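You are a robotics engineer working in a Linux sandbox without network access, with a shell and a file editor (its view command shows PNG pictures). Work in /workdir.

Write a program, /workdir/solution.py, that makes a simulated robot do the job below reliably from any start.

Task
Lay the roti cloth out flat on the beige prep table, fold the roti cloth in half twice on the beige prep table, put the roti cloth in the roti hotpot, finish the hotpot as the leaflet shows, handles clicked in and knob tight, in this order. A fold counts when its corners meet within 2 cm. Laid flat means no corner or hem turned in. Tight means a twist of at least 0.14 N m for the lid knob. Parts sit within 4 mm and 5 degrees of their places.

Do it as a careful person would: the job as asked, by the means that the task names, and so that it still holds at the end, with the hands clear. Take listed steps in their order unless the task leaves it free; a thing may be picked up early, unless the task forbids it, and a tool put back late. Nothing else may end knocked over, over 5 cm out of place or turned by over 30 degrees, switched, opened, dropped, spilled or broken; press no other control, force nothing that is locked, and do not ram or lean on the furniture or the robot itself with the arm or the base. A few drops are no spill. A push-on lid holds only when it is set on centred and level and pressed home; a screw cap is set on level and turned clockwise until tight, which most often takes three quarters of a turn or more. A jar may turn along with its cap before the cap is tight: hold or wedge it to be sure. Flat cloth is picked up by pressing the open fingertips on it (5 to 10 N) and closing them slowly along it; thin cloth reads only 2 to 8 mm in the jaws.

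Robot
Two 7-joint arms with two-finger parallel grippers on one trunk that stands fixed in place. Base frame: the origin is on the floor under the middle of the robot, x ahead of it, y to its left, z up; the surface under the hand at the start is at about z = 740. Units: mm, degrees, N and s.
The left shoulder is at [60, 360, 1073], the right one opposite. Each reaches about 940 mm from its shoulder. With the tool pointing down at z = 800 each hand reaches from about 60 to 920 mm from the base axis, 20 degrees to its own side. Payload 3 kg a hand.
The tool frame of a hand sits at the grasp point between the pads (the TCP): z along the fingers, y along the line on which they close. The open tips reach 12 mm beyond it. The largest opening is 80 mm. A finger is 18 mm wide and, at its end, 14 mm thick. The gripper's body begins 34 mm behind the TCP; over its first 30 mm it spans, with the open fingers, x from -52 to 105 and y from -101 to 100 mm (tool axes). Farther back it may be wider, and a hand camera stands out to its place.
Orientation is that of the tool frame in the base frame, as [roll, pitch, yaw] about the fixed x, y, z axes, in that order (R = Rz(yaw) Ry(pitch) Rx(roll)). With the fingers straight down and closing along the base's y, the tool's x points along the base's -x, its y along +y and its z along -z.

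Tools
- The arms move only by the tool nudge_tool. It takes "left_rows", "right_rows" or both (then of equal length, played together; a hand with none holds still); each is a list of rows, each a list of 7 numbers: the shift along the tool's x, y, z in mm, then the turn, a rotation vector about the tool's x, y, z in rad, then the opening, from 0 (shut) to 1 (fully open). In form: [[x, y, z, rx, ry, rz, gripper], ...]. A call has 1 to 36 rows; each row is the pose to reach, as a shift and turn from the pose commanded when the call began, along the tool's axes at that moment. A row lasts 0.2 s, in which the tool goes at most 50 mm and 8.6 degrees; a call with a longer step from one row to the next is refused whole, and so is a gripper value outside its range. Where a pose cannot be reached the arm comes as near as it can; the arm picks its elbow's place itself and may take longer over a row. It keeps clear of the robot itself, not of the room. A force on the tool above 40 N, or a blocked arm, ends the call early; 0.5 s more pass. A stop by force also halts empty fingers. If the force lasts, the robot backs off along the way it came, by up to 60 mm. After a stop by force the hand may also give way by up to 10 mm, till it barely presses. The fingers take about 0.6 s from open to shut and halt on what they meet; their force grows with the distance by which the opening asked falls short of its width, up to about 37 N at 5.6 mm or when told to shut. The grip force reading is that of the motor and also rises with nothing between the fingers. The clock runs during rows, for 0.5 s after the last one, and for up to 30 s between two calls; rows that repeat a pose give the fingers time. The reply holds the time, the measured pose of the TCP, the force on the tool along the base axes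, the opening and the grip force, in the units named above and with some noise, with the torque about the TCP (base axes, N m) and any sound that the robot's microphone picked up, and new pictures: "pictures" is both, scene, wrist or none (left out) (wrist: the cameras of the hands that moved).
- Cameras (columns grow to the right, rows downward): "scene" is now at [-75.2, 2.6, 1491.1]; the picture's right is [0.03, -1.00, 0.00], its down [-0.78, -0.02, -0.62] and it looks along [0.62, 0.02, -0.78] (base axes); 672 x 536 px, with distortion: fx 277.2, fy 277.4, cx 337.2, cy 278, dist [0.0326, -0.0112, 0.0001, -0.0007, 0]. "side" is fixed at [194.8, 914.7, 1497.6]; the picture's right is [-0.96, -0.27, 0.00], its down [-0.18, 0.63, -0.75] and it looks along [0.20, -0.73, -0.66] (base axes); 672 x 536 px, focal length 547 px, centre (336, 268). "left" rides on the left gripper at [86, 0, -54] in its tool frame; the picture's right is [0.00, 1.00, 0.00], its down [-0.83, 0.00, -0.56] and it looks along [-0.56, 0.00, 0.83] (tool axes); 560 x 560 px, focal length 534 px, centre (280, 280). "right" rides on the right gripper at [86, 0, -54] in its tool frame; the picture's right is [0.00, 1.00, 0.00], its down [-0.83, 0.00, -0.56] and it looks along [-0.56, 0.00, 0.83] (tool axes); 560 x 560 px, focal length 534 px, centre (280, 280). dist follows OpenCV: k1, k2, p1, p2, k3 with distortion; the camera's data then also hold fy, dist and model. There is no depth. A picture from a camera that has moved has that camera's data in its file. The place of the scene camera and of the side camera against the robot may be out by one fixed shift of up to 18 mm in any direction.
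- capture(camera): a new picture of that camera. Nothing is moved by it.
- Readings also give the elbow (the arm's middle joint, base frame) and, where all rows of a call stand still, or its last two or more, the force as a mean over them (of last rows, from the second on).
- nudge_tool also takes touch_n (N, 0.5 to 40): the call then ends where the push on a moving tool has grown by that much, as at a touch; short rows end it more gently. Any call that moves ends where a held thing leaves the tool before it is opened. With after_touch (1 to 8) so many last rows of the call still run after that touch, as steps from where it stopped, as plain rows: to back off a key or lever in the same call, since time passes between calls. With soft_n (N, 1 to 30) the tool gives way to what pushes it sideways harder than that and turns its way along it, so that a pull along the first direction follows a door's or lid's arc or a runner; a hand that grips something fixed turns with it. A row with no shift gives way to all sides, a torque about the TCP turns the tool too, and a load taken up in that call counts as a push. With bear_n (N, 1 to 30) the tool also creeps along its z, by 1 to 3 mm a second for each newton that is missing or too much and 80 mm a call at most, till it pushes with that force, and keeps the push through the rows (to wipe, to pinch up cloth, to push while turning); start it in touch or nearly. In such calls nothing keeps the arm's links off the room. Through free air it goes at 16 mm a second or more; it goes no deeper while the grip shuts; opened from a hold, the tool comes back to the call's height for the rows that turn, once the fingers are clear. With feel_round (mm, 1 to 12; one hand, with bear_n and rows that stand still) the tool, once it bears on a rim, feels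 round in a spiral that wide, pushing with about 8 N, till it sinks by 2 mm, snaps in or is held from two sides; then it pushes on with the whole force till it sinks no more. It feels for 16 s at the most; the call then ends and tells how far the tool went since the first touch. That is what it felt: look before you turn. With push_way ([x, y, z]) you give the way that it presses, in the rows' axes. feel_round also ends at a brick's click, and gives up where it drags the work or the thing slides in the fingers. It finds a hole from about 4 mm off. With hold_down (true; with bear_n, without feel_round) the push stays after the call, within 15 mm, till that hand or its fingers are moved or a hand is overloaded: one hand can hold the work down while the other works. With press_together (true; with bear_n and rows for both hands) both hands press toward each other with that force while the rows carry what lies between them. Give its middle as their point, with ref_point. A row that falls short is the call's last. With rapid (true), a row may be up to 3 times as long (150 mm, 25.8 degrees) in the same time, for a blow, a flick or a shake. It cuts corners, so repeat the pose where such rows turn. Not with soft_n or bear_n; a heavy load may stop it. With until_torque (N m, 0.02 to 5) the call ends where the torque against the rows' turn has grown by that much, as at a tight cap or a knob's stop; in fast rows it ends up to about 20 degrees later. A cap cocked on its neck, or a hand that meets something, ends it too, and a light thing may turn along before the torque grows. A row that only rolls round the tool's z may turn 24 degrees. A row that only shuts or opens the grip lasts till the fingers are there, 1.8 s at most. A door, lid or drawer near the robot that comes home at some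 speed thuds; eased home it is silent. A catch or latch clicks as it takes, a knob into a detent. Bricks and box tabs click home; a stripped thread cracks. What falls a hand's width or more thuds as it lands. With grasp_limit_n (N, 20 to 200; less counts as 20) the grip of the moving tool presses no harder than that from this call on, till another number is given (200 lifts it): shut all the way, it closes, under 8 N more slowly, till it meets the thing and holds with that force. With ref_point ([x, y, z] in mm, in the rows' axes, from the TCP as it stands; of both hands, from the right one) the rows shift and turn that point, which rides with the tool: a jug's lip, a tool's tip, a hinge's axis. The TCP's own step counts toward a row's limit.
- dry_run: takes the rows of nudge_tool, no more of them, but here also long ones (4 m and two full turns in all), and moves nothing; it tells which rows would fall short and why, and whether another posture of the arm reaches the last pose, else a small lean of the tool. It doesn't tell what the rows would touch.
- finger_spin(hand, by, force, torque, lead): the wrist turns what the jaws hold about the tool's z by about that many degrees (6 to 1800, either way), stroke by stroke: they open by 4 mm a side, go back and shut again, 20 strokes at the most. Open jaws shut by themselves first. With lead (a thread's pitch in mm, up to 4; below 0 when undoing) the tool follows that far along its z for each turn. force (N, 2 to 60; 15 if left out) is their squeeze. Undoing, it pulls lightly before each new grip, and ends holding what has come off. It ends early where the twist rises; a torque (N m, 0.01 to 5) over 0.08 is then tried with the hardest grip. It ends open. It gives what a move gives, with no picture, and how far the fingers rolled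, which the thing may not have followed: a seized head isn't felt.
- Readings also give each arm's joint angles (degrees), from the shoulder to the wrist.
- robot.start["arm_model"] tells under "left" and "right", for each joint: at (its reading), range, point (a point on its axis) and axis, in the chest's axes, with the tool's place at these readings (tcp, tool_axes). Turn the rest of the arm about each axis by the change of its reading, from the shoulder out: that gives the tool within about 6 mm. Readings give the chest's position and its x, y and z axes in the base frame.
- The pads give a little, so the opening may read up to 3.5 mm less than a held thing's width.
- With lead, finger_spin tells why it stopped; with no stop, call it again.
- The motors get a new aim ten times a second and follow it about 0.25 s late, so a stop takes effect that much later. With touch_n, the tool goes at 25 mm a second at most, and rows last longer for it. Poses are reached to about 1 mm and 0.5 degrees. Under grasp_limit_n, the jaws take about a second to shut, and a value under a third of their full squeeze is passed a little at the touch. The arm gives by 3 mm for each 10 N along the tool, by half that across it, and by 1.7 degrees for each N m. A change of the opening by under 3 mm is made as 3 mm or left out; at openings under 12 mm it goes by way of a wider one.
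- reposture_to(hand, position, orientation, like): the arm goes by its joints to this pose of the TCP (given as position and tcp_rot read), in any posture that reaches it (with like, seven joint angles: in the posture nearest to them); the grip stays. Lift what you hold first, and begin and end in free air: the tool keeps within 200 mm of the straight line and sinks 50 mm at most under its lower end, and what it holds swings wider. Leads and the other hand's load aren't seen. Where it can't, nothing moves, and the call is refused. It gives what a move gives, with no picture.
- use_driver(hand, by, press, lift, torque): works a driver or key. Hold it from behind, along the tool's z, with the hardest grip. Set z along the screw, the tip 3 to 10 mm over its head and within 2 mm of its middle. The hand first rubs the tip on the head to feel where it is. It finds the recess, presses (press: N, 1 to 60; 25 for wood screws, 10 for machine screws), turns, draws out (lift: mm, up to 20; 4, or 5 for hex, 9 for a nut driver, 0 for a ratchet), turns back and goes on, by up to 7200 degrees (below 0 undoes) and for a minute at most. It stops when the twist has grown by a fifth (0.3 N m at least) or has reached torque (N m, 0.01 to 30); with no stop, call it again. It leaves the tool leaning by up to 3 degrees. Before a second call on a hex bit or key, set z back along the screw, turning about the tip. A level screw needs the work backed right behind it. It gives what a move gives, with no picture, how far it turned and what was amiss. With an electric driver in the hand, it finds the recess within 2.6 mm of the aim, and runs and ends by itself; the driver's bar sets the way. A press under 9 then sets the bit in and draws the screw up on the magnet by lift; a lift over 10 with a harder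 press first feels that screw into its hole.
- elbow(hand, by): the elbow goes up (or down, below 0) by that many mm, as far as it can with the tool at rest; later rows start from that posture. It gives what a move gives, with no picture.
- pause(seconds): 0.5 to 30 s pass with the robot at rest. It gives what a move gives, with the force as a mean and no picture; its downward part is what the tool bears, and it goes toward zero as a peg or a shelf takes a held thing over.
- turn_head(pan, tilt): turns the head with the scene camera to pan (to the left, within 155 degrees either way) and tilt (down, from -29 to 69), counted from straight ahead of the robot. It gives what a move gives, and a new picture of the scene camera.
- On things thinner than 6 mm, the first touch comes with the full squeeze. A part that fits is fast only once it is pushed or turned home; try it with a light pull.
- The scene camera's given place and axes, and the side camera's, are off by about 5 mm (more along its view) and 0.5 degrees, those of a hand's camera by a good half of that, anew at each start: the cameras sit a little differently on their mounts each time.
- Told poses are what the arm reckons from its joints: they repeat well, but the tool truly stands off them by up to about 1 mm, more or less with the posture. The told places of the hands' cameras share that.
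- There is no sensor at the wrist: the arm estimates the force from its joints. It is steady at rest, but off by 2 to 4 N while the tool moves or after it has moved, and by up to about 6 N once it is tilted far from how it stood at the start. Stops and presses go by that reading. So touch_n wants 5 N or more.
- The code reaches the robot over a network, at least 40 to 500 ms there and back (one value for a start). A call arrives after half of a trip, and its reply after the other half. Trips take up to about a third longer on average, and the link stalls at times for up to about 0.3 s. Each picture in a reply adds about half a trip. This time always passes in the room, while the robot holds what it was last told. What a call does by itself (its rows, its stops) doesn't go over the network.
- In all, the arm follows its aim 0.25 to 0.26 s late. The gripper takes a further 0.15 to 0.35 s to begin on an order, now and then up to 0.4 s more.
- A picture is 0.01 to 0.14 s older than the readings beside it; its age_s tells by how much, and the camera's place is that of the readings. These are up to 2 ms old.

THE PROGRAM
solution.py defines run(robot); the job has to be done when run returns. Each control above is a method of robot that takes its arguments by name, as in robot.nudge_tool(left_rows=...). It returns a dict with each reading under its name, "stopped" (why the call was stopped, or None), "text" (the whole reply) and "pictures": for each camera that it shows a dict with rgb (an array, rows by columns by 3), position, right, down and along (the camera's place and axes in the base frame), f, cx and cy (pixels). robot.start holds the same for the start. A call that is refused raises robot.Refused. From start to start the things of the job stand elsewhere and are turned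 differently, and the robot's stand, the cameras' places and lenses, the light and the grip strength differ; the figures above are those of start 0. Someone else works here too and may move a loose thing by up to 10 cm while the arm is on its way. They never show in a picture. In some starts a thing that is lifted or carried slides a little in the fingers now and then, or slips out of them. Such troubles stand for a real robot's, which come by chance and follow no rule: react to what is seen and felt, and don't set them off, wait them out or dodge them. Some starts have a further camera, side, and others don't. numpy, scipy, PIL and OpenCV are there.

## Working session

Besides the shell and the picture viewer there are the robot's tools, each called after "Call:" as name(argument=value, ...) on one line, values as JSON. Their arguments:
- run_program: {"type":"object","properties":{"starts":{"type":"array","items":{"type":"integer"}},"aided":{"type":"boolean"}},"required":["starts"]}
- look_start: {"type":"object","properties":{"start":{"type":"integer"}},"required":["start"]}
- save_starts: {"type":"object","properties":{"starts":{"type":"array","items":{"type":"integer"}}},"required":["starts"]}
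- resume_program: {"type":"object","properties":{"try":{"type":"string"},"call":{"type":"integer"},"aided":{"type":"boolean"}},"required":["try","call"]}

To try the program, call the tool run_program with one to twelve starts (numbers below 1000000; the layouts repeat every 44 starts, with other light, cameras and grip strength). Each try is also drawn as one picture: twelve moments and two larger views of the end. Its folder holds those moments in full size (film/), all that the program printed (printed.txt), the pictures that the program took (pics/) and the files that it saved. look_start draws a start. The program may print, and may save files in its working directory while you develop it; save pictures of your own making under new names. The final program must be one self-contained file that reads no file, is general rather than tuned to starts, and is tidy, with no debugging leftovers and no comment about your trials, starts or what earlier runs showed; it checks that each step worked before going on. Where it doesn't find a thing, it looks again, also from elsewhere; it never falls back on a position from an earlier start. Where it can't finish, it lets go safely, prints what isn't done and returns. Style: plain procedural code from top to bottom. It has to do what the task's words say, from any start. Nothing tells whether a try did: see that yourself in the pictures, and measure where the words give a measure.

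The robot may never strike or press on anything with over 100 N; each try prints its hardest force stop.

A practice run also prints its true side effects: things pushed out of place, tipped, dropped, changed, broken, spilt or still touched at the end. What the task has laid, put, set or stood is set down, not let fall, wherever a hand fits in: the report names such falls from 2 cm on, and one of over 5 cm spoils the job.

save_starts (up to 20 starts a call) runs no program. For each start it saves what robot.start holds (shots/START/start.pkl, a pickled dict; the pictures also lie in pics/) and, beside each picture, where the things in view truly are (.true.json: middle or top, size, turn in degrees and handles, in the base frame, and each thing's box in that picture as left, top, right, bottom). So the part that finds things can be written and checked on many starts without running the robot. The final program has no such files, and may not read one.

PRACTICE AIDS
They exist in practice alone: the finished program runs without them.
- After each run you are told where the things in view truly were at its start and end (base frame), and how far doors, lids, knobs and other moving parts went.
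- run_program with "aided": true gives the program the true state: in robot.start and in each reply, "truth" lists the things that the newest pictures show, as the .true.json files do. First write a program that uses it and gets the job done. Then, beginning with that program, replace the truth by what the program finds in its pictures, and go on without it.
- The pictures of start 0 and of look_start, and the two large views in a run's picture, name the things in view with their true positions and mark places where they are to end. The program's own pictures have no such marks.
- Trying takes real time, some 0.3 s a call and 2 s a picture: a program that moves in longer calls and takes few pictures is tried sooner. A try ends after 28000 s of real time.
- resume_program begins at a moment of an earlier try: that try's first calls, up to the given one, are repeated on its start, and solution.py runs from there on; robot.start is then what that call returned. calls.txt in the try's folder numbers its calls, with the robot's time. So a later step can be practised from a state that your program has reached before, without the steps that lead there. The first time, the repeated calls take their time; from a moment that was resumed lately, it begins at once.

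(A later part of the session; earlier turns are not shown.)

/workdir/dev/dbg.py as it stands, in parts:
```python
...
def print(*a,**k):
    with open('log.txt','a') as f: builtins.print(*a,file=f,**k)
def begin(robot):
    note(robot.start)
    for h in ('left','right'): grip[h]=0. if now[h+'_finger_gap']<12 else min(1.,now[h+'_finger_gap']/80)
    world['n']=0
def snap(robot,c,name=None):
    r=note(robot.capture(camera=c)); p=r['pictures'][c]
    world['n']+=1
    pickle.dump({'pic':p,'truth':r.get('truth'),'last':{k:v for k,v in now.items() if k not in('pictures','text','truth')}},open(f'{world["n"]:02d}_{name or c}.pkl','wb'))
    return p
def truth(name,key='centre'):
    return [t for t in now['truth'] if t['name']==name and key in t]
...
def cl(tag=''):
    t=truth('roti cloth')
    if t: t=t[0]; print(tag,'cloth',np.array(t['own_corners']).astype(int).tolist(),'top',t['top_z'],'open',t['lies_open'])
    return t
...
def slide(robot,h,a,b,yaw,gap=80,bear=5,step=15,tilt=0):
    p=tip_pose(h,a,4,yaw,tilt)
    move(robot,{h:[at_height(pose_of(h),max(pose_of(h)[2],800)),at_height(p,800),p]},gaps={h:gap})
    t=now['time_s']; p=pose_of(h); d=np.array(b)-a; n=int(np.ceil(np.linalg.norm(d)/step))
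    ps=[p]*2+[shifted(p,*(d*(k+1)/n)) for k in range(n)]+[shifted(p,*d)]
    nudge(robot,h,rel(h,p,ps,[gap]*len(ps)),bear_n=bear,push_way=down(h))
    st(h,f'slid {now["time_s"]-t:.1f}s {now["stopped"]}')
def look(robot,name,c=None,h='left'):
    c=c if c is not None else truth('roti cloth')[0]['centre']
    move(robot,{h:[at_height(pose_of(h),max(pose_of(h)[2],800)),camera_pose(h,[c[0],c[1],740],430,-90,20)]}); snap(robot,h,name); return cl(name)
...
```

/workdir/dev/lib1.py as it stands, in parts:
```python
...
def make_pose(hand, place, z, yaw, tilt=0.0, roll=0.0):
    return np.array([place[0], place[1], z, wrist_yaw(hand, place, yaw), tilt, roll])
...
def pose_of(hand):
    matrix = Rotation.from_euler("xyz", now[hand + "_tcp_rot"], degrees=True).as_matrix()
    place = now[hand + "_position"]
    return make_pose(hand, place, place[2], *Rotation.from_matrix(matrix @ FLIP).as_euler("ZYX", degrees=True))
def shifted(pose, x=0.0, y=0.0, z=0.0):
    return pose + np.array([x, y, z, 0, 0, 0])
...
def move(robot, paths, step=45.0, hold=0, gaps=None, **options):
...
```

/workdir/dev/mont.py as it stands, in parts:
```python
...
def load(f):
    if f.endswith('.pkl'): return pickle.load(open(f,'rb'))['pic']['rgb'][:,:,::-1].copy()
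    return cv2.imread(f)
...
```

View /workdir/dev/v.png

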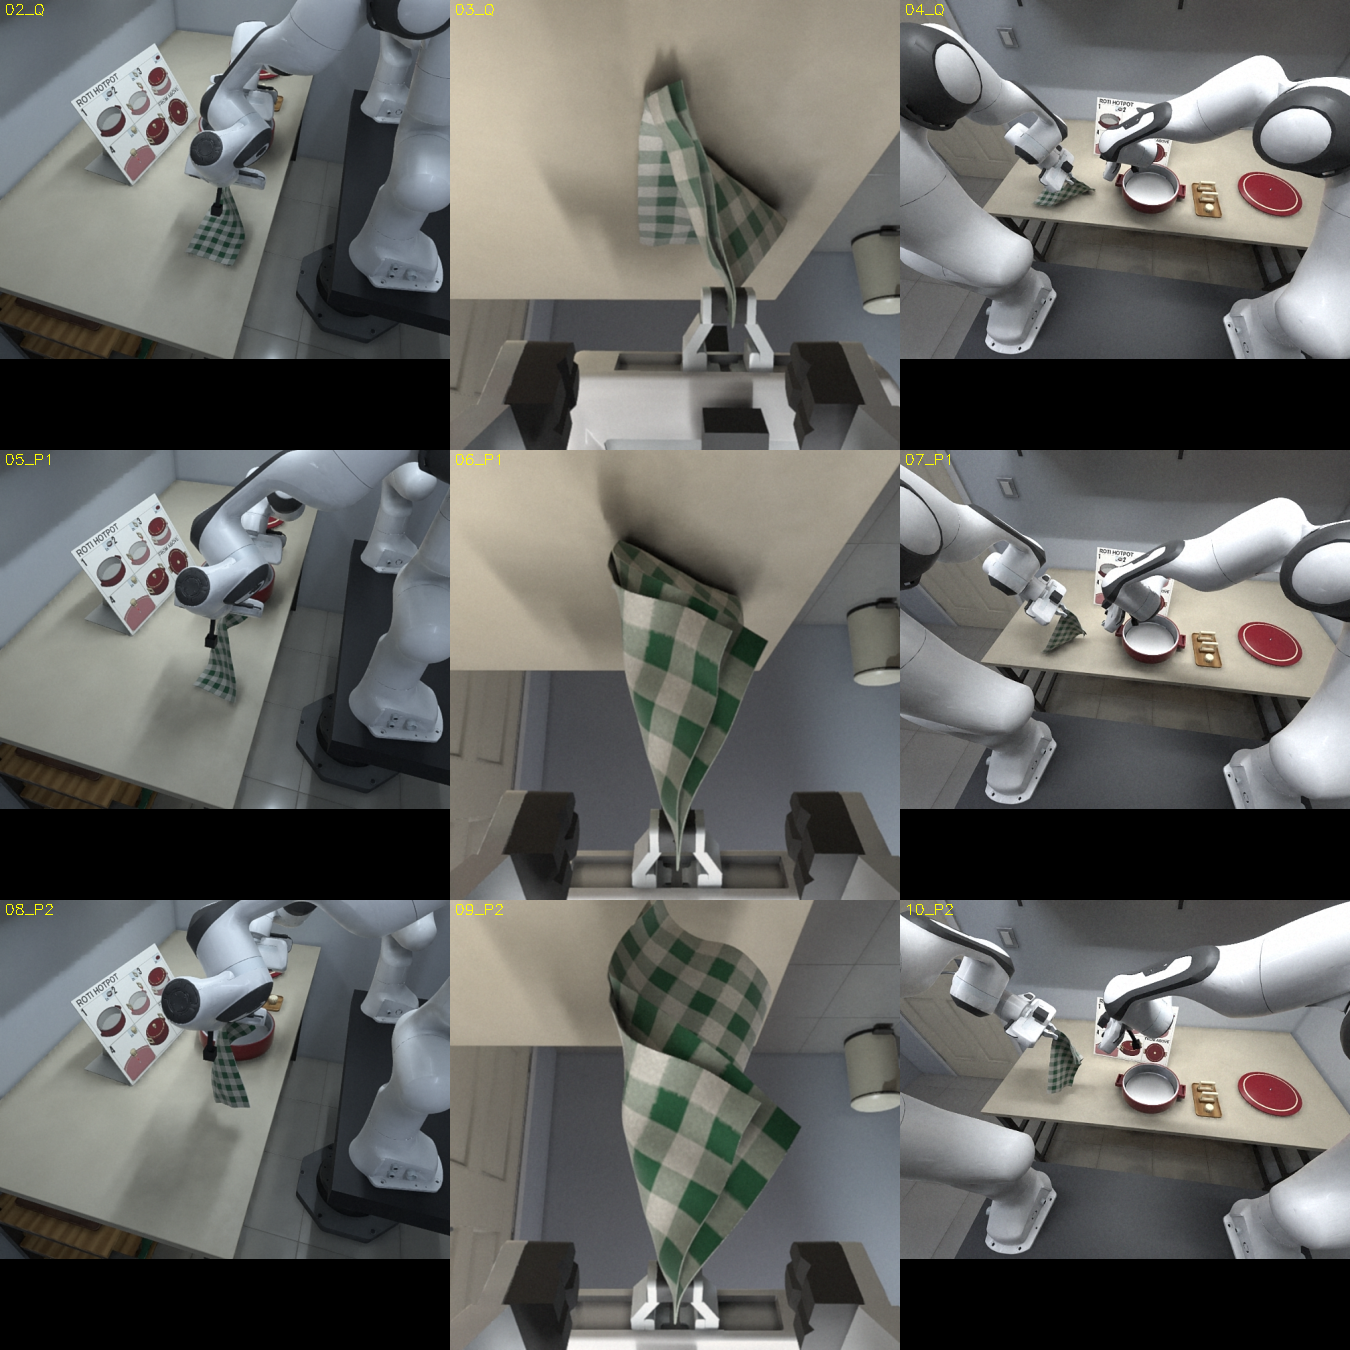

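```bash
cd /workdir; ls; ls dev; cat dev/lib1.py; cat dev/dbg.py; cat dev/mk.sh; cat dev/show.sh
```

```text
dev
pics
runs
shots
solution.py
start0
a1.py
a2.py
a3.py
crop.py
dbg.py
e1.py
e10.py
e11.py
e12.py
e13.py
e14.py
e15.py
e16.py
e17.py
e18.py
e19.py
e2.py
e20.py
e21.py
e22.py
e23.py
e24.py
e25.py
e26.py
e27.py
e28.py
e29.py
e3.py
e30.py
e31.py
e4.py
e5.py
e6.py
e7.py
e8.py
e9.py
lib0.py
lib1.py
m0.png
m12.png
m24.png
m36.png
mk.sh
mont.py
show.sh
summ.py
summ2.py
tri.py
v.png
v2.png
vis.py
import numpy as np
import cv2
from scipy.spatial.transform import Rotation

TABLE = 740.0
TIP = 12.0
SHOULDER = {"left": np.array([60.0, 360.0, 1073.0]), "right": np.array([60.0, -360.0, 1073.0])}
YAW_MIDDLE = {"left": -45.0, "right": 45.0}
CAMERA_AT = np.array([86.0, 0.0, -54.0])
CAMERA_ALONG = np.array([-0.5616, 0.0, 0.8274])
FLIP = np.diag([-1.0, 1.0, -1.0])
now = {}
grip = {}
world = {}

def unit(v):
    v = np.asarray(v, float)
    return v / max(np.linalg.norm(v), 1e-9)
def heading(v):
    return float(np.degrees(np.arctan2(v[1], v[0])))
def toward(angle):
    return np.array([np.cos(np.radians(angle)), np.sin(np.radians(angle))])
def wrap(angle, period=360.0):
    return (angle + period / 2) % period - period / 2
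def axes(pose):
    return Rotation.from_euler("ZYX", pose[3:6], degrees=True).as_matrix() @ FLIP
def wrist_yaw(hand, place, yaw):
    middle = heading(np.asarray(place[:2]) - SHOULDER[hand][:2]) + YAW_MIDDLE[hand]
    return middle + wrap(yaw - middle)
def make_pose(hand, place, z, yaw, tilt=0.0, roll=0.0):
    return np.array([place[0], place[1], z, wrist_yaw(hand, place, yaw), tilt, roll])
def tip_pose(hand, place, height, yaw, tilt=0.0, roll=0.0):
    pose = make_pose(hand, place, TABLE + height + 7 * abs(np.sin(np.radians(tilt))), yaw, tilt, roll)
    pose[:3] -= TIP * axes(pose)[:, 2]
    return pose
def camera_pose(hand, target, distance, yaw, tilt):
    pose = make_pose(hand, target, target[2], yaw, tilt)
    pose[:3] -= axes(pose) @ (CAMERA_AT + distance * CAMERA_ALONG)
    pose[3] = wrist_yaw(hand, pose, yaw)
    return pose
def pose_of(hand):
    matrix = Rotation.from_euler("xyz", now[hand + "_tcp_rot"], degrees=True).as_matrix()
    place = now[hand + "_position"]
    return make_pose(hand, place, place[2], *Rotation.from_matrix(matrix @ FLIP).as_euler("ZYX", degrees=True))
def shifted(pose, x=0.0, y=0.0, z=0.0):
    return pose + np.array([x, y, z, 0, 0, 0])
def at_height(pose, z):
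    return shifted(pose, z=z - pose[2])
def note(reply):
    now.update(reply)
    return reply
def move(robot, paths, step=45.0, hold=0, gaps=None, **options):
    paths = {hand: np.vstack([pose_of(hand), path]) for hand, path in paths.items()}
    legs = np.max([np.maximum(np.linalg.norm(np.diff(p[:, :3], axis=0), axis=1) / step,
                              np.linalg.norm(np.diff(p[:, 3:], axis=0), axis=1) / 7.5) for p in paths.values()], axis=0)
    marks = np.concatenate([[0], np.cumsum(np.ceil(legs + 1e-6))])
    ticks = np.arange(1, marks[-1] + 1)
    if legs[-1] > 1:
        ticks = np.insert(ticks, len(ticks) - 1, marks[-1] - 0.25)
    ticks = np.concatenate([ticks, np.full(hold, marks[-1])])
    for hand, gap in (gaps or {}).items():
        grip[hand] = gap / 80.0
    tracks = {hand: np.array([np.interp(ticks, marks, column) for column in path.T]).T for hand, path in paths.items()}
    base = {hand: path[0] for hand, path in paths.items()}
    for first in range(0, len(ticks), 36):
        rows = {}
        for hand, track in tracks.items():
            frame = axes(base[hand])
            rows[hand + "_rows"] = [(frame.T @ (p[:3] - base[hand][:3])).tolist()
                                    + Rotation.from_matrix(frame.T @ axes(p)).as_rotvec().tolist() + [grip[hand]]
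                                    for p in track[first:first + 36]]
            base[hand] = track[first:first + 36][-1]
        if note(robot.nudge_tool(**rows, **options))["stopped"]:
            print('stopped:', now['stopped'])
            return False
    for hand in paths:
        e = np.linalg.norm(pose_of(hand)[:3] - paths[hand][-1][:3])
        if e > 4: print(hand, 'off by', round(e, 1), pose_of(hand).round(1).tolist(), paths[hand][-1].round(1).tolist(), [l for l in now['text'].split('\n') if 'reach' in l])
    return True
def nudge(robot, hand, rows, **options):
    grip[hand] = float(rows[-1][6])
    return note(robot.nudge_tool(**{hand + "_rows": np.asarray(rows, float).tolist()}, **options))
def still(gap, count=1):
    return [[0, 0, 0, 0, 0, 0, gap / 80.0]] * count
import pickle, builtins
def print(*a,**k):
    with open('log.txt','a') as f: builtins.print(*a,file=f,**k)
def begin(robot):
    note(robot.start)
    for h in ('left','right'): grip[h]=0. if now[h+'_finger_gap']<12 else min(1.,now[h+'_finger_gap']/80)
    world['n']=0
def snap(robot,c,name=None):
    r=note(robot.capture(camera=c)); p=r['pictures'][c]
    world['n']+=1
    pickle.dump({'pic':p,'truth':r.get('truth'),'last':{k:v for k,v in now.items() if k not in('pictures','text','truth')}},open(f'{world["n"]:02d}_{name or c}.pkl','wb'))
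    return p
def truth(name,key='centre'):
    return [t for t in now['truth'] if t['name']==name and key in t]
def st(h,tag=''):
    print(f"{tag} t={now['time_s']} {h[0]} {pose_of(h).round(1).tolist()} F={now[h+'_ft_force']} gap={now[h+'_finger_gap']} gf={now[h+'_grasp_force']}")
def cl(tag=''):
    t=truth('roti cloth')
    if t: t=t[0]; print(tag,'cloth',np.array(t['own_corners']).astype(int).tolist(),'top',t['top_z'],'open',t['lies_open'])
    return t
def pinch(robot,h,xy,yaw,tilt=0,gap=30,n=8,bear=7):
    p=tip_pose(h,xy,5,yaw,tilt)
    move(robot,{h:[at_height(p,max(min(pose_of(h)[2],900),800)),p]},gaps={h:gap})
    t=now['time_s']
    kw={'push_way':(axes(p).T@[0,0,-1.]).tolist()} if tilt else {}
    nudge(robot,h,still(gap,2)+[still(gap*(1-(k+1)/n))[0] for k in range(n)]+still(0,2),bear_n=bear,**kw)
    st(h,f'pinched {now["time_s"]-t:.1f}s')
def over(robot,h,c,name,dist=450,yaw=0,tilt=30):
    move(robot,{h:[at_height(pose_of(h),max(pose_of(h)[2],830)),camera_pose(h,[c[0],c[1],740],dist,yaw,tilt)]},gaps={h:80}); snap(robot,h,name); return cl(name)
def unpinch(robot,hands,gap=50,n=6,bear=5):
    rows={h+'_rows':still(0,2)+[still(gap*(k+1)/n)[0] for k in range(n)]+still(gap,2) for h in hands}
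    for h in hands: grip[h]=gap/80
    t=now['time_s']
    if len(hands)==1:
        kw={'push_way':(axes(pose_of(hands[0])).T@[0,0,-1.]).tolist()}
    else: kw={}
    note(robot.nudge_tool(**rows,bear_n=bear,**kw))
    for h in hands: st(h,f'unpinched {now["time_s"]-t:.1f}s {now["stopped"]}')
def path(*ws): return {h:[w[h] for w in ws] for h in ws[0]}
def rel(h,base,poses,gaps):
    F=axes(base)
    return [(F.T@(p[:3]-base[:3])).tolist()+Rotation.from_matrix(F.T@axes(p)).as_rotvec().tolist()+[min(1.,g/80)] for p,g in zip(poses,gaps)]
def down(h): return (axes(pose_of(h)).T@[0,0,-1.]).tolist()
def slide(robot,h,a,b,yaw,gap=80,bear=5,step=15,tilt=0):
    p=tip_pose(h,a,4,yaw,tilt)
    move(robot,{h:[at_height(pose_of(h),max(pose_of(h)[2],800)),at_height(p,800),p]},gaps={h:gap})
    t=now['time_s']; p=pose_of(h); d=np.array(b)-a; n=int(np.ceil(np.linalg.norm(d)/step))
    ps=[p]*2+[shifted(p,*(d*(k+1)/n)) for k in range(n)]+[shifted(p,*d)]
    nudge(robot,h,rel(h,p,ps,[gap]*len(ps)),bear_n=bear,push_way=down(h))
    st(h,f'slid {now["time_s"]-t:.1f}s {now["stopped"]}')
def look(robot,name,c=None,h='left'):
    c=c if c is not None else truth('roti cloth')[0]['centre']
    move(robot,{h:[at_height(pose_of(h),max(pose_of(h)[2],800)),camera_pose(h,[c[0],c[1],740],430,-90,20)]}); snap(robot,h,name); return cl(name)
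def pinch2(robot,h,xy,yaw,tilt=0,gap=40,n=8,bear=7,h0=3):
    p=tip_pose(h,xy,h0,yaw,tilt)
    move(robot,{h:[at_height(pose_of(h),max(pose_of(h)[2],790)),at_height(p,790),p]},gaps={h:gap})
    t=now['time_s']; p=pose_of(h)
    gaps=[gap]*3+[gap*(1-(k+1)/n) for k in range(n)]+[0]
    rows=np.array(rel(h,p,[p]*len(gaps),gaps)); rows[3:3+n,0]+=0.15*(np.arange(n)%2*2-1)
    nudge(robot,h,rows,bear_n=bear,push_way=down(h))
    st(h,f'pinched {now["time_s"]-t:.1f}s')
    return now[h+'_finger_gap']
def unpinch2(robot,h,gap=50,n=8,bear=6):
    t=now['time_s']; p=pose_of(h)
    gaps=[0]*3+[12+(gap-12)*k/(n-1) for k in range(n)]+[gap]
    rows=np.array(rel(h,p,[p]*len(gaps),gaps)); rows[3:3+n,0]+=0.15*(np.arange(n)%2*2-1)
    nudge(robot,h,rows,bear_n=bear,push_way=down(h))
    st(h,f'unpinched {now["time_s"]-t:.1f}s')
def stretch_of(h,pose):
    q=pose[:3]-207*axes(pose)[:,2]-SHOULDER[h]; z=axes(pose)[:,2]; along=q@z
    return np.hypot(np.linalg.norm(q-along*z)-88,along)
def leaning(h,xy,height,yaw,least=0):
    for lean in range(int(least),60,3):
        a=np.radians(heading(SHOULDER[h][:2]-xy[:2])-yaw)
        p=tip_pose(h,xy,height,yaw,lean*np.cos(a),-lean*np.sin(a))
        if stretch_of(h,p)<700: break
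    return p
def pinch3(robot,h,xy,yaw,tilt=0,gap=44,n=8,bear=9):
    for k in range(3):
        if pinch2(robot,h,xy,yaw,tilt,gap+8*k,n+2*k,bear)>0.8: return True
        move(robot,{h:[shifted(pose_of(h),z=20)]})
    return False
def ryaw(xy,want=270): return min(want,heading(np.array(xy[:2])-SHOULDER['right'][:2])+202)
def unpinch3(robot,outs,gap=44,n=8,bear=5,slide=22):
    t=now['time_s']; rows={}
    for h,out in outs.items():
        p=pose_of(h); d=toward(out)*slide
        gaps=[0]*2+[12+(gap-12)*k/(n-1) for k in range(n)]+[gap]
        ps=[p]*2+[shifted(p,*(d*(k+1)/n)) for k in range(n)]+[shifted(p,*d)]
        rows[h+'_rows']=rel(h,p,ps,gaps); grip[h]=gap/80
    note(robot.nudge_tool(**rows,bear_n=bear))
    for h in outs: st(h,f'unpinched {now["time_s"]-t:.1f}s {now["stopped"]}')
def pinchboth(robot,poses,gap=40,n=8,bear=8):
    move(robot,{h:[at_height(p,800),shifted(p,z=8)] for h,p in poses.items()},gaps={h:gap for h in poses})
    move(robot,{h:[p] for h,p in poses.items()})
    t=now['time_s']; R={}
    for h in poses:
        p=pose_of(h); gaps=[gap]*3+[gap*(1-(k+1)/n) for k in range(n)]+[0]*3
        rows=np.array(rel(h,p,[p]*len(gaps),gaps)); rows[3:3+n,0]+=0.15*(np.arange(n)%2*2-1); R[h+'_rows']=rows.tolist(); grip[h]=0
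    note(robot.nudge_tool(**R,bear_n=bear))
    for h in poses: st(h,f'pinched {now["time_s"]-t:.1f}s')
cd /workdir; cat dev/lib1.py dev/dbg.py dev/$1.py > solution.py; echo "def run(robot): $2" >> solution.py
cd /workdir; rm -f dev/v.png; date; d=$(ls -d runs/*/ | tail -1); echo $d; cat $d/log.txt; tail -n 3 $d/calls.txt
```

```bash
cd /workdir; cat dev/e25.py; cat dev/e31.py; cat dev/tri.py; cat dev/mont.py; cat dev/crop.py; cat dev/vis.py
```

```text
def run(robot):
    begin(robot)
    c=truth('roti cloth')[0]; K=np.array(c['own_corners'])[:,:2]; print(K)
    move(robot,{'left':[make_pose('left',[500,500],850,-90)],'right':[make_pose('right',[480,100],900,92)]})
    d=unit(K[2]-K[1]); u=np.array([d[1],-d[0]]); a=heading(d)
    A=K[1]-137.5*u+20*d; B=K[2]-137.5*u-20*d; print(A,B,a)
    pinchboth(robot,{'right':tip_pose('right',A,3,a,0),'left':tip_pose('left',B,3,a-180,0)},gap=50,n=10)
    snap(robot,'right','pinched');snap(robot,'left','pinched'); c=cl()
    span=np.linalg.norm(A-B)+1
    def both(x,h,y=250): return {'right':leaning('right',np.array([x,y]),h,90,0),'left':tip_pose('left',[x,y+span],h,-90,0)}
    move(robot,path({h:shifted(pose_of(h),z=30) for h in ('left','right')},both(520,150),both(600,165)),step=25,hold=4); st('left'); st('right')
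    snap(robot,'side','hang');cl('hang')
    move(robot,path(both(600,125),both(550,100),both(460,25),both(420,10)),step=20); st('left'); st('right')
    snap(robot,'left','down');c=cl('down')
    move(robot,path(both(420,8)),gaps={'left':50,'right':50},hold=3)
    move(robot,{h:[shifted(pose_of(h),z=60)] for h in ('left','right')})
    move(robot,{'right':[at_height(pose_of('right'),900),make_pose('right',[400,-200],1000,90,0)]})
    c=look(robot,'laid',[480,360])
def run(robot):
    begin(robot); h='left'
    pinchboth(robot,{h:tip_pose(h,[404,248],4,-90,0)},gap=36,n=7,bear=8)
    snap(robot,h,'pinched'); cl()
    move(robot,{h:[tip_pose(h,[415,260],50,-90,-10),tip_pose(h,[470,310],110,-90,-35)]},step=20,hold=2); st(h); cl()
    move(robot,{'right':[tip_pose('right',[500,170],170,90,-30)]}); st('right')
    snap(robot,'side','Q'); snap(robot,'right','Q'); snap(robot,'scene','Q')
    move(robot,{h:[tip_pose(h,[480,320],200,-90,-45)],'right':[tip_pose('right',[480,170],190,90,-40)]},step=20,hold=3); st(h); cl()
    snap(robot,'side','P1'); snap(robot,'right','P1'); snap(robot,'scene','P1')
    move(robot,{h:[tip_pose(h,[480,320],330,-90,-55)],'right':[tip_pose('right',[480,170],320,90,-40)]},step=20,hold=3); st(h); cl()
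    snap(robot,'side','P2'); snap(robot,'right','P2'); snap(robot,'scene','P2')
import pickle,numpy as np
def P(f): return pickle.load(open(f,'rb'))['pic']
def ray(p,u,v):
    d=np.array(p['along'])+np.array(p['right'])*(u-p['cx'])/p['f']+np.array(p['down'])*(v-p['cy'])/p.get('fy',p['f']); return d/np.linalg.norm(d)
def tri(*obs):
    A=np.zeros((3,3));b=np.zeros(3)
    for p,u,v in obs:
        d=ray(p,u,v); M=np.eye(3)-np.outer(d,d); A+=M; b+=M@p['position']
    x=np.linalg.solve(A,b); return x.round(1), round(float(np.linalg.norm(np.cross(x-obs[0][0]['position'],ray(*obs[0])))),2)
def onz(p,u,v,z):
    d=ray(p,u,v); return (p['position']+d*(z-p['position'][2])/d[2]).round(1)
import sys,cv2,numpy as np,pickle,os
def load(f):
    if f.endswith('.pkl'): return pickle.load(open(f,'rb'))['pic']['rgb'][:,:,::-1].copy()
    return cv2.imread(f)
def mont(fs,out,cols=3,size=560):
    ims=[]
    for f in fs:
        im=load(f); s=size/max(im.shape[:2]); im=cv2.resize(im,None,fx=s,fy=s,interpolation=cv2.INTER_AREA if s<1 else cv2.INTER_CUBIC)
        c=np.zeros((size,size,3),np.uint8); c[:im.shape[0],:im.shape[1]]=im
        cv2.putText(c,os.path.basename(f)[:-4],(4,14),0,0.5,(0,255,255),1); ims.append(c)
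    while len(ims)%cols: ims.append(np.zeros_like(ims[0]))
    cv2.imwrite(out,np.vstack([np.hstack(ims[i:i+cols]) for i in range(0,len(ims),cols)]))
if __name__=='__main__':
    mont(sys.argv[3:],'/workdir/dev/v.png',int(sys.argv[1]),int(sys.argv[2]))
import sys,cv2,pickle,numpy as np
def crop(f,x,y,w,s):
    im=pickle.load(open(f,'rb'))['pic']['rgb'][:,:,::-1] if f.endswith('pkl') else cv2.imread(f)
    im=cv2.copyMakeBorder(im,0,w,0,w,0)
    c=cv2.resize(im[y:y+w,x:x+w],None,fx=s,fy=s,interpolation=cv2.INTER_CUBIC)
    c=(255*(c/255.)**0.7).astype(np.uint8)
    for k in range(0,800,20):
        if x<=k<x+w: cv2.line(c,(int((k-x)*s),0),(int((k-x)*s),6),(0,255,255),1); cv2.putText(c,str(k),(int((k-x)*s)-10,18),0,.35,(0,255,255),1)
        if y<=k<y+w: cv2.line(c,(0,int((k-y)*s)),(6,int((k-y)*s)),(0,255,255),1); cv2.putText(c,str(k),(8,int((k-y)*s)+4),0,.35,(0,255,255),1)
    return c
if __name__=='__main__':
    a=sys.argv[1:]; ims=[]
    cols=int(a[0]); size=int(a[1]); a=a[2:]
    while a:
        ims.append(cv2.resize(crop(a[0],int(a[1]),int(a[2]),int(a[3]),size/int(a[3])),(size,size))); a=a[4:]
    while len(ims)%cols: ims.append(np.zeros_like(ims[0]))
    cv2.imwrite('/workdir/dev/v.png',np.vstack([np.hstack(ims[i:i+cols]) for i in range(0,len(ims),cols)]))
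import numpy as np, cv2, pickle, glob, os, sys
def project(p,P):
    P=np.asarray(P,float)-p['position']; z=P@p['along']; x=P@p['right']/z; y=P@p['down']/z
    if 'dist' in p:
        k1,k2,p1,p2,k3=p['dist']; r=x*x+y*y; g=1+k1*r+k2*r*r+k3*r**3
        x,y=x*g+2*p1*x*y+p2*(r+2*x*x),y*g+p1*(r+2*y*y)+2*p2*x*y
    return np.stack([p['cx']+p['f']*x,p['cy']+p.get('fy',p['f'])*y],-1)
def top(p,c,half=200,s=1.,z=742):
    n=int(2*half*s); a=half-(np.arange(n)+.5)/s
    X,Y=np.meshgrid(c[0]+a,c[1]+a,indexing='ij')
    uv=(project(p,np.stack([X,Y,np.full_like(X,z)],-1))-.5).astype(np.float32)
    return cv2.remap(p['rgb'],uv[...,0],uv[...,1],cv2.INTER_CUBIC)[:,:,::-1].copy()
def clothview(f,half=200,s=1.):
    d=pickle.load(open(f,'rb')); t=[t for t in (d.get('truth') or []) if t['name']=='roti cloth']
    p=d['pic']
    if t: c=t[0]['centre']
    else: c=p['position']+p['along']*(742-p['position'][2])/p['along'][2]
    im=top(p,c,half,s)
    px=lambda q:(int((half-(q[1]-c[1]))*s),int((half-(q[0]-c[0]))*s))
    for k in range(-1000,1200,50):
        u,v=px([k,k])
        cv2.line(im,(0,v),(6,v),(255,0,0),1); cv2.line(im,(u,im.shape[0]-6),(u,im.shape[0]),(255,0,0),1)
        if k%100==0:
            cv2.putText(im,str(k),(7,v+4),0,.35,(255,0,0),1); cv2.putText(im,str(k),(u-10,im.shape[0]-8),0,.35,(255,0,0),1)
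    if t:
        for i,k in enumerate(t[0]['own_corners']):
            q=p['position']+(np.array(k)-p['position'])*(742-p['position'][2])/(k[2]-p['position'][2])
            u=px(q)
            cv2.circle(im,u,3,(0,0,255),1); cv2.putText(im,f'{i}'+(f'+{int(k[2]-741)}' if k[2]>743 else ''),(u[0]+4,u[1]-4),0,.45,(0,0,255),1)
        cv2.putText(im,f"{t[0].get('lies_open')} z{int(t[0]['top_z']-740)}",(34,30),0,.45,(0,255,255),1)
    cv2.putText(im,f.split('/')[-2].split('_')[-1]+' '+os.path.basename(f)[:-4],(34,14),0,.45,(0,255,255),1)
    return im
def grid(ims,cols,out='/workdir/dev/v.png'):
    ims=list(ims)
    while len(ims)%cols: ims.append(np.zeros_like(ims[0]))
    cv2.imwrite(out,np.vstack([np.hstack(ims[i:i+cols]) for i in range(0,len(ims),cols)]))
if __name__=='__main__':
    grid([clothview(f,int(sys.argv[2]),float(sys.argv[3])) for f in sys.argv[4:]],int(sys.argv[1]))
```

```bash
cd /workdir; python3 - <<'E'
import json,glob,numpy as np
for s in range(40):
    T={}
    for f in glob.glob(f'shots/{s}/pics/*.true.json'):
        d=json.load(open(f))
        if s==0 and 'scene' in f: print(json.dumps(d)[:2500])
        for t in (d if isinstance(d,list) else d.get('things',[])):
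            T.setdefault(t['name'],t)
    if s==0: print(list(T))
E
ls shots/7/pics; python3 dev/mont.py 2 672 shots/7/pics/000_scene.png shots/7/pics/000_side.png shots/3/pics/000_scene.png shots/12/pics/000_scene.png
```

```text
{"time_s": 0.0, "things": [{"name": "roti cloth", "centre": [502.0, 112.0, 754.0], "corners": [[374.0, 117.0, 746.0], [597.0, 44.0, 751.0], [635.0, 146.0, 741.0], [397.0, 155.0, 742.0]], "top_z": 803.0, "own_corners": [[405.0, 108.0, 741.0], [485.0, 157.0, 741.0], [635.0, 146.0, 741.0], [540.0, 54.0, 803.0]], "lies_open": 0.29, "box": [291, 248, 332, 308]}, {"name": "beige prep table", "top": [645.0, -180.0, 740.0], "size": [1580.0, 780.0], "yaw": -90.0}, {"name": "roti hotpot", "top": [487.0, -90.0, 752.0], "size": [176.0, 176.0], "yaw": 168.0}, {"name": "roti hotpot", "centre": [487.0, -90.0, 775.0], "size": [264.0, 320.0, 70.0], "yaw": 168.0, "tilt": 0, "foot_top_z": [740.0, 810.0], "box": [321, 240, 423, 315]}, {"name": "hotpot lid", "centre": [488.0, -652.0, 758.0], "size": [264.0, 264.0, 36.0], "yaw": 89.0, "tilt": 0, "foot_top_z": [740.0, 776.0], "box": [500, 254, 593, 321]}, {"name": "lid knob", "centre": [350.0, -384.0, 758.0], "size": [36.0, 36.0, 29.0], "yaw": -96.0, "tilt": 0, "foot_top_z": [744.0, 773.0], "box": [465, 310, 480, 324]}, {"name": "hotpot handle", "centre": [398.0, -389.0, 778.0], "size": [68.0, 14.0, 62.0], "yaw": -96.0, "tilt": 0, "foot_top_z": [747.0, 809.0], "box": [458, 293, 488, 307]}, {"name": "hotpot handle", "centre": [462.0, -395.0, 778.0], "size": [68.0, 14.0, 62.0], "yaw": -96.0, "tilt": 0, "foot_top_z": [747.0, 809.0], "box": [455, 276, 484, 290]}, {"name": "handle tray", "centre": [410.0, -390.0, 750.0], "size": [110.0, 190.0, 21.0], "yaw": -96.0, "tilt": 0, "foot_top_z": [740.0, 761.0], "box": [446, 277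, 492, 332]}, {"name": "hotpot leaflet", "centre": [807.0, -46.0, 873.0], "size": [420.0, 193.0, 265.0], "yaw": -92.0, "tilt": 0, "foot_top_z": [740.0, 1005.0], "box": [300, 148, 423, 239]}]}
['roti cloth', 'beige prep table', 'roti hotpot', 'hotpot lid', 'lid knob', 'hotpot handle', 'handle tray', 'hotpot leaflet']
000_left.json
000_left.png
000_left.true.json
000_right.json
000_right.png
000_right.true.json
000_scene.json
000_scene.png
000_scene.true.json
000_side.json
000_side.png
000_side.true.json
```

View /workdir/dev/v.png

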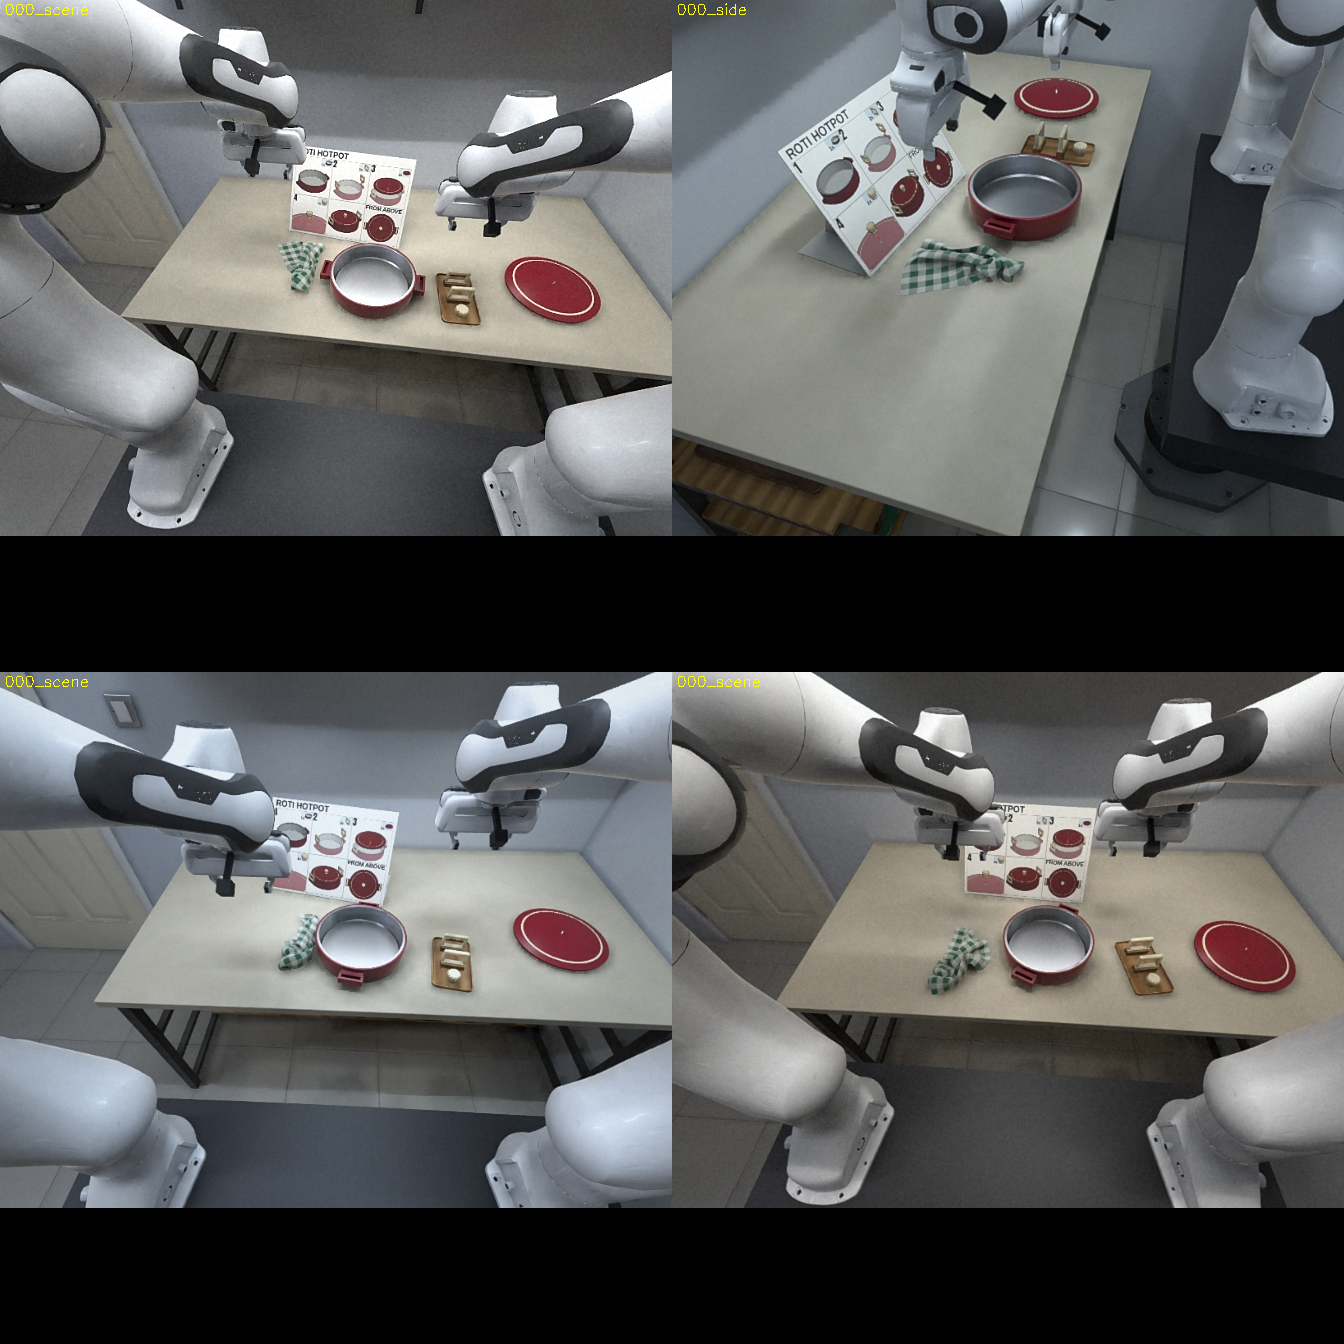

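```bash
cd /workdir; python3 - <<'E'
import json,glob,numpy as np
for s in range(40):
    T={}
    for f in glob.glob(f'shots/{s}/pics/*.true.json'):
        for t in json.load(open(f))['things']:
            if 'size' in t and t['name']=='roti hotpot' and 'top' in t: continue
            T.setdefault(t['name'],t)
    t=T['beige prep table']; p=T['roti hotpot']['centre']; l=T['hotpot leaflet']
    print(s,'xf',t['top'][0]-390,'yl',t['top'][1]+790,t['yaw'],'pot',p[:2],'room',t['top'][1]+790-p[1],'leaf',l['centre'][:2],l['yaw'])
E
```

```text
0 xf 255.0 yl 610.0 -90.0 pot [487.0, -90.0] room 700.0 leaf [807.0, -46.0] -92.0
1 xf 355.0 yl 610.0 -90.0 pot [572.0, -145.0] room 755.0 leaf [888.0, 20.0] -85.0
2 xf 255.0 yl 610.0 -90.0 pot [498.0, -133.0] room 743.0 leaf [811.0, -6.0] -87.0Traceback (most recent call last):
  File "<stdin>", line 8, in <module>
KeyError: 'hotpot leaflet'
```

```bash
cd /workdir; python3 - <<'E'
import json,glob,numpy as np
for s in range(40):
    T={}
    for f in glob.glob(f'shots/{s}/pics/*.true.json'):
        for t in json.load(open(f))['things']:
            if 'size' in t and t['name']=='roti hotpot' and 'top' in t: continue
            T.setdefault(t['name'],t)
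    t=T['beige prep table']; p=T['roti hotpot']['centre']; l=T.get('hotpot leaflet',{'centre':[0,0]})
    print(s,int(t['top'][0]-390),int(t['top'][1]+790),int(t['yaw']),[int(v) for v in p[:2]],int(t['top'][1]+790-p[1]),[int(v) for v in l['centre'][:2]],end=' | ')
E
cat > dev/e32.py <<'E'
def trial(robot,over=32,lean=50,inset=14,gap=60):
    begin(robot); h='left'
    move(robot,{h:[make_pose(h,[470,480],830,-90)]}); snap(robot,h,'a')
    K=np.array(cl()[0]['own_corners']) if False else np.array(truth('roti cloth')[0]['own_corners'])
    yl=truth('beige prep table','top')[0]['top'][1]+790; print(yl)
    end=(K[2,1]+K[3,1])/2; xm=468
    slide(robot,h,[xm,end-50],[xm,yl+over-50],-90,gap=80,bear=5)
    move(robot,{h:[shifted(pose_of(h),z=60)]}); look(robot,'slid',[xm,yl-100])
    snap(robot,'side','slid')
E
sh dev/mk.sh e32 "trial(robot)"
```

```text
0 255 610 -90 [487, -90] 700 [807, -46] | 1 355 610 -90 [572, -145] 755 [888, 20] | 2 255 610 -90 [498, -133] 743 [811, -6] | 3 405 660 -90 [611, -30] 690 [0, 0] | 4 255 610 -90 [454, -100] 710 [803, -31] | 5 255 660 -90 [472, -30] 690 [804, 44] | 6 255 760 -90 [486, 68] 692 [809, 116] | 7 355 710 -90 [547, -14] 724 [853, 91] | 8 255 710 -90 [469, 8] 702 [806, 83] | 9 255 710 -90 [432, -3] 713 [754, 54] | 10 305 660 -90 [540, -53] 713 [0, 0] | 11 405 660 -90 [607, -68] 728 [952, 53] | 12 305 660 -90 [531, -64] 724 [859, 13] | 13 355 710 -90 [525, 4] 706 [877, 91] | 14 305 610 -90 [531, -106] 716 [0, 0] | 15 255 610 -90 [485, -134] 744 [811, -12] | 16 405 710 -90 [617, 20] 690 [0, 0] | 17 255 560 -90 [491, -150] 710 [787, -11] | 18 255 760 -90 [474, 43] 717 [809, 129] | 19 255 660 -90 [434, -55] 715 [809, 74] | 20 405 660 -90 [620, -54] 714 [957, 45] | 21 255 710 -90 [467, -30] 740 [788, 112] | 22 405 560 -90 [631, -157] 717 [0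, 0] | Traceback (most recent call last):
  File "<stdin>", line 8, in <module>
KeyError: 'beige prep table'
```

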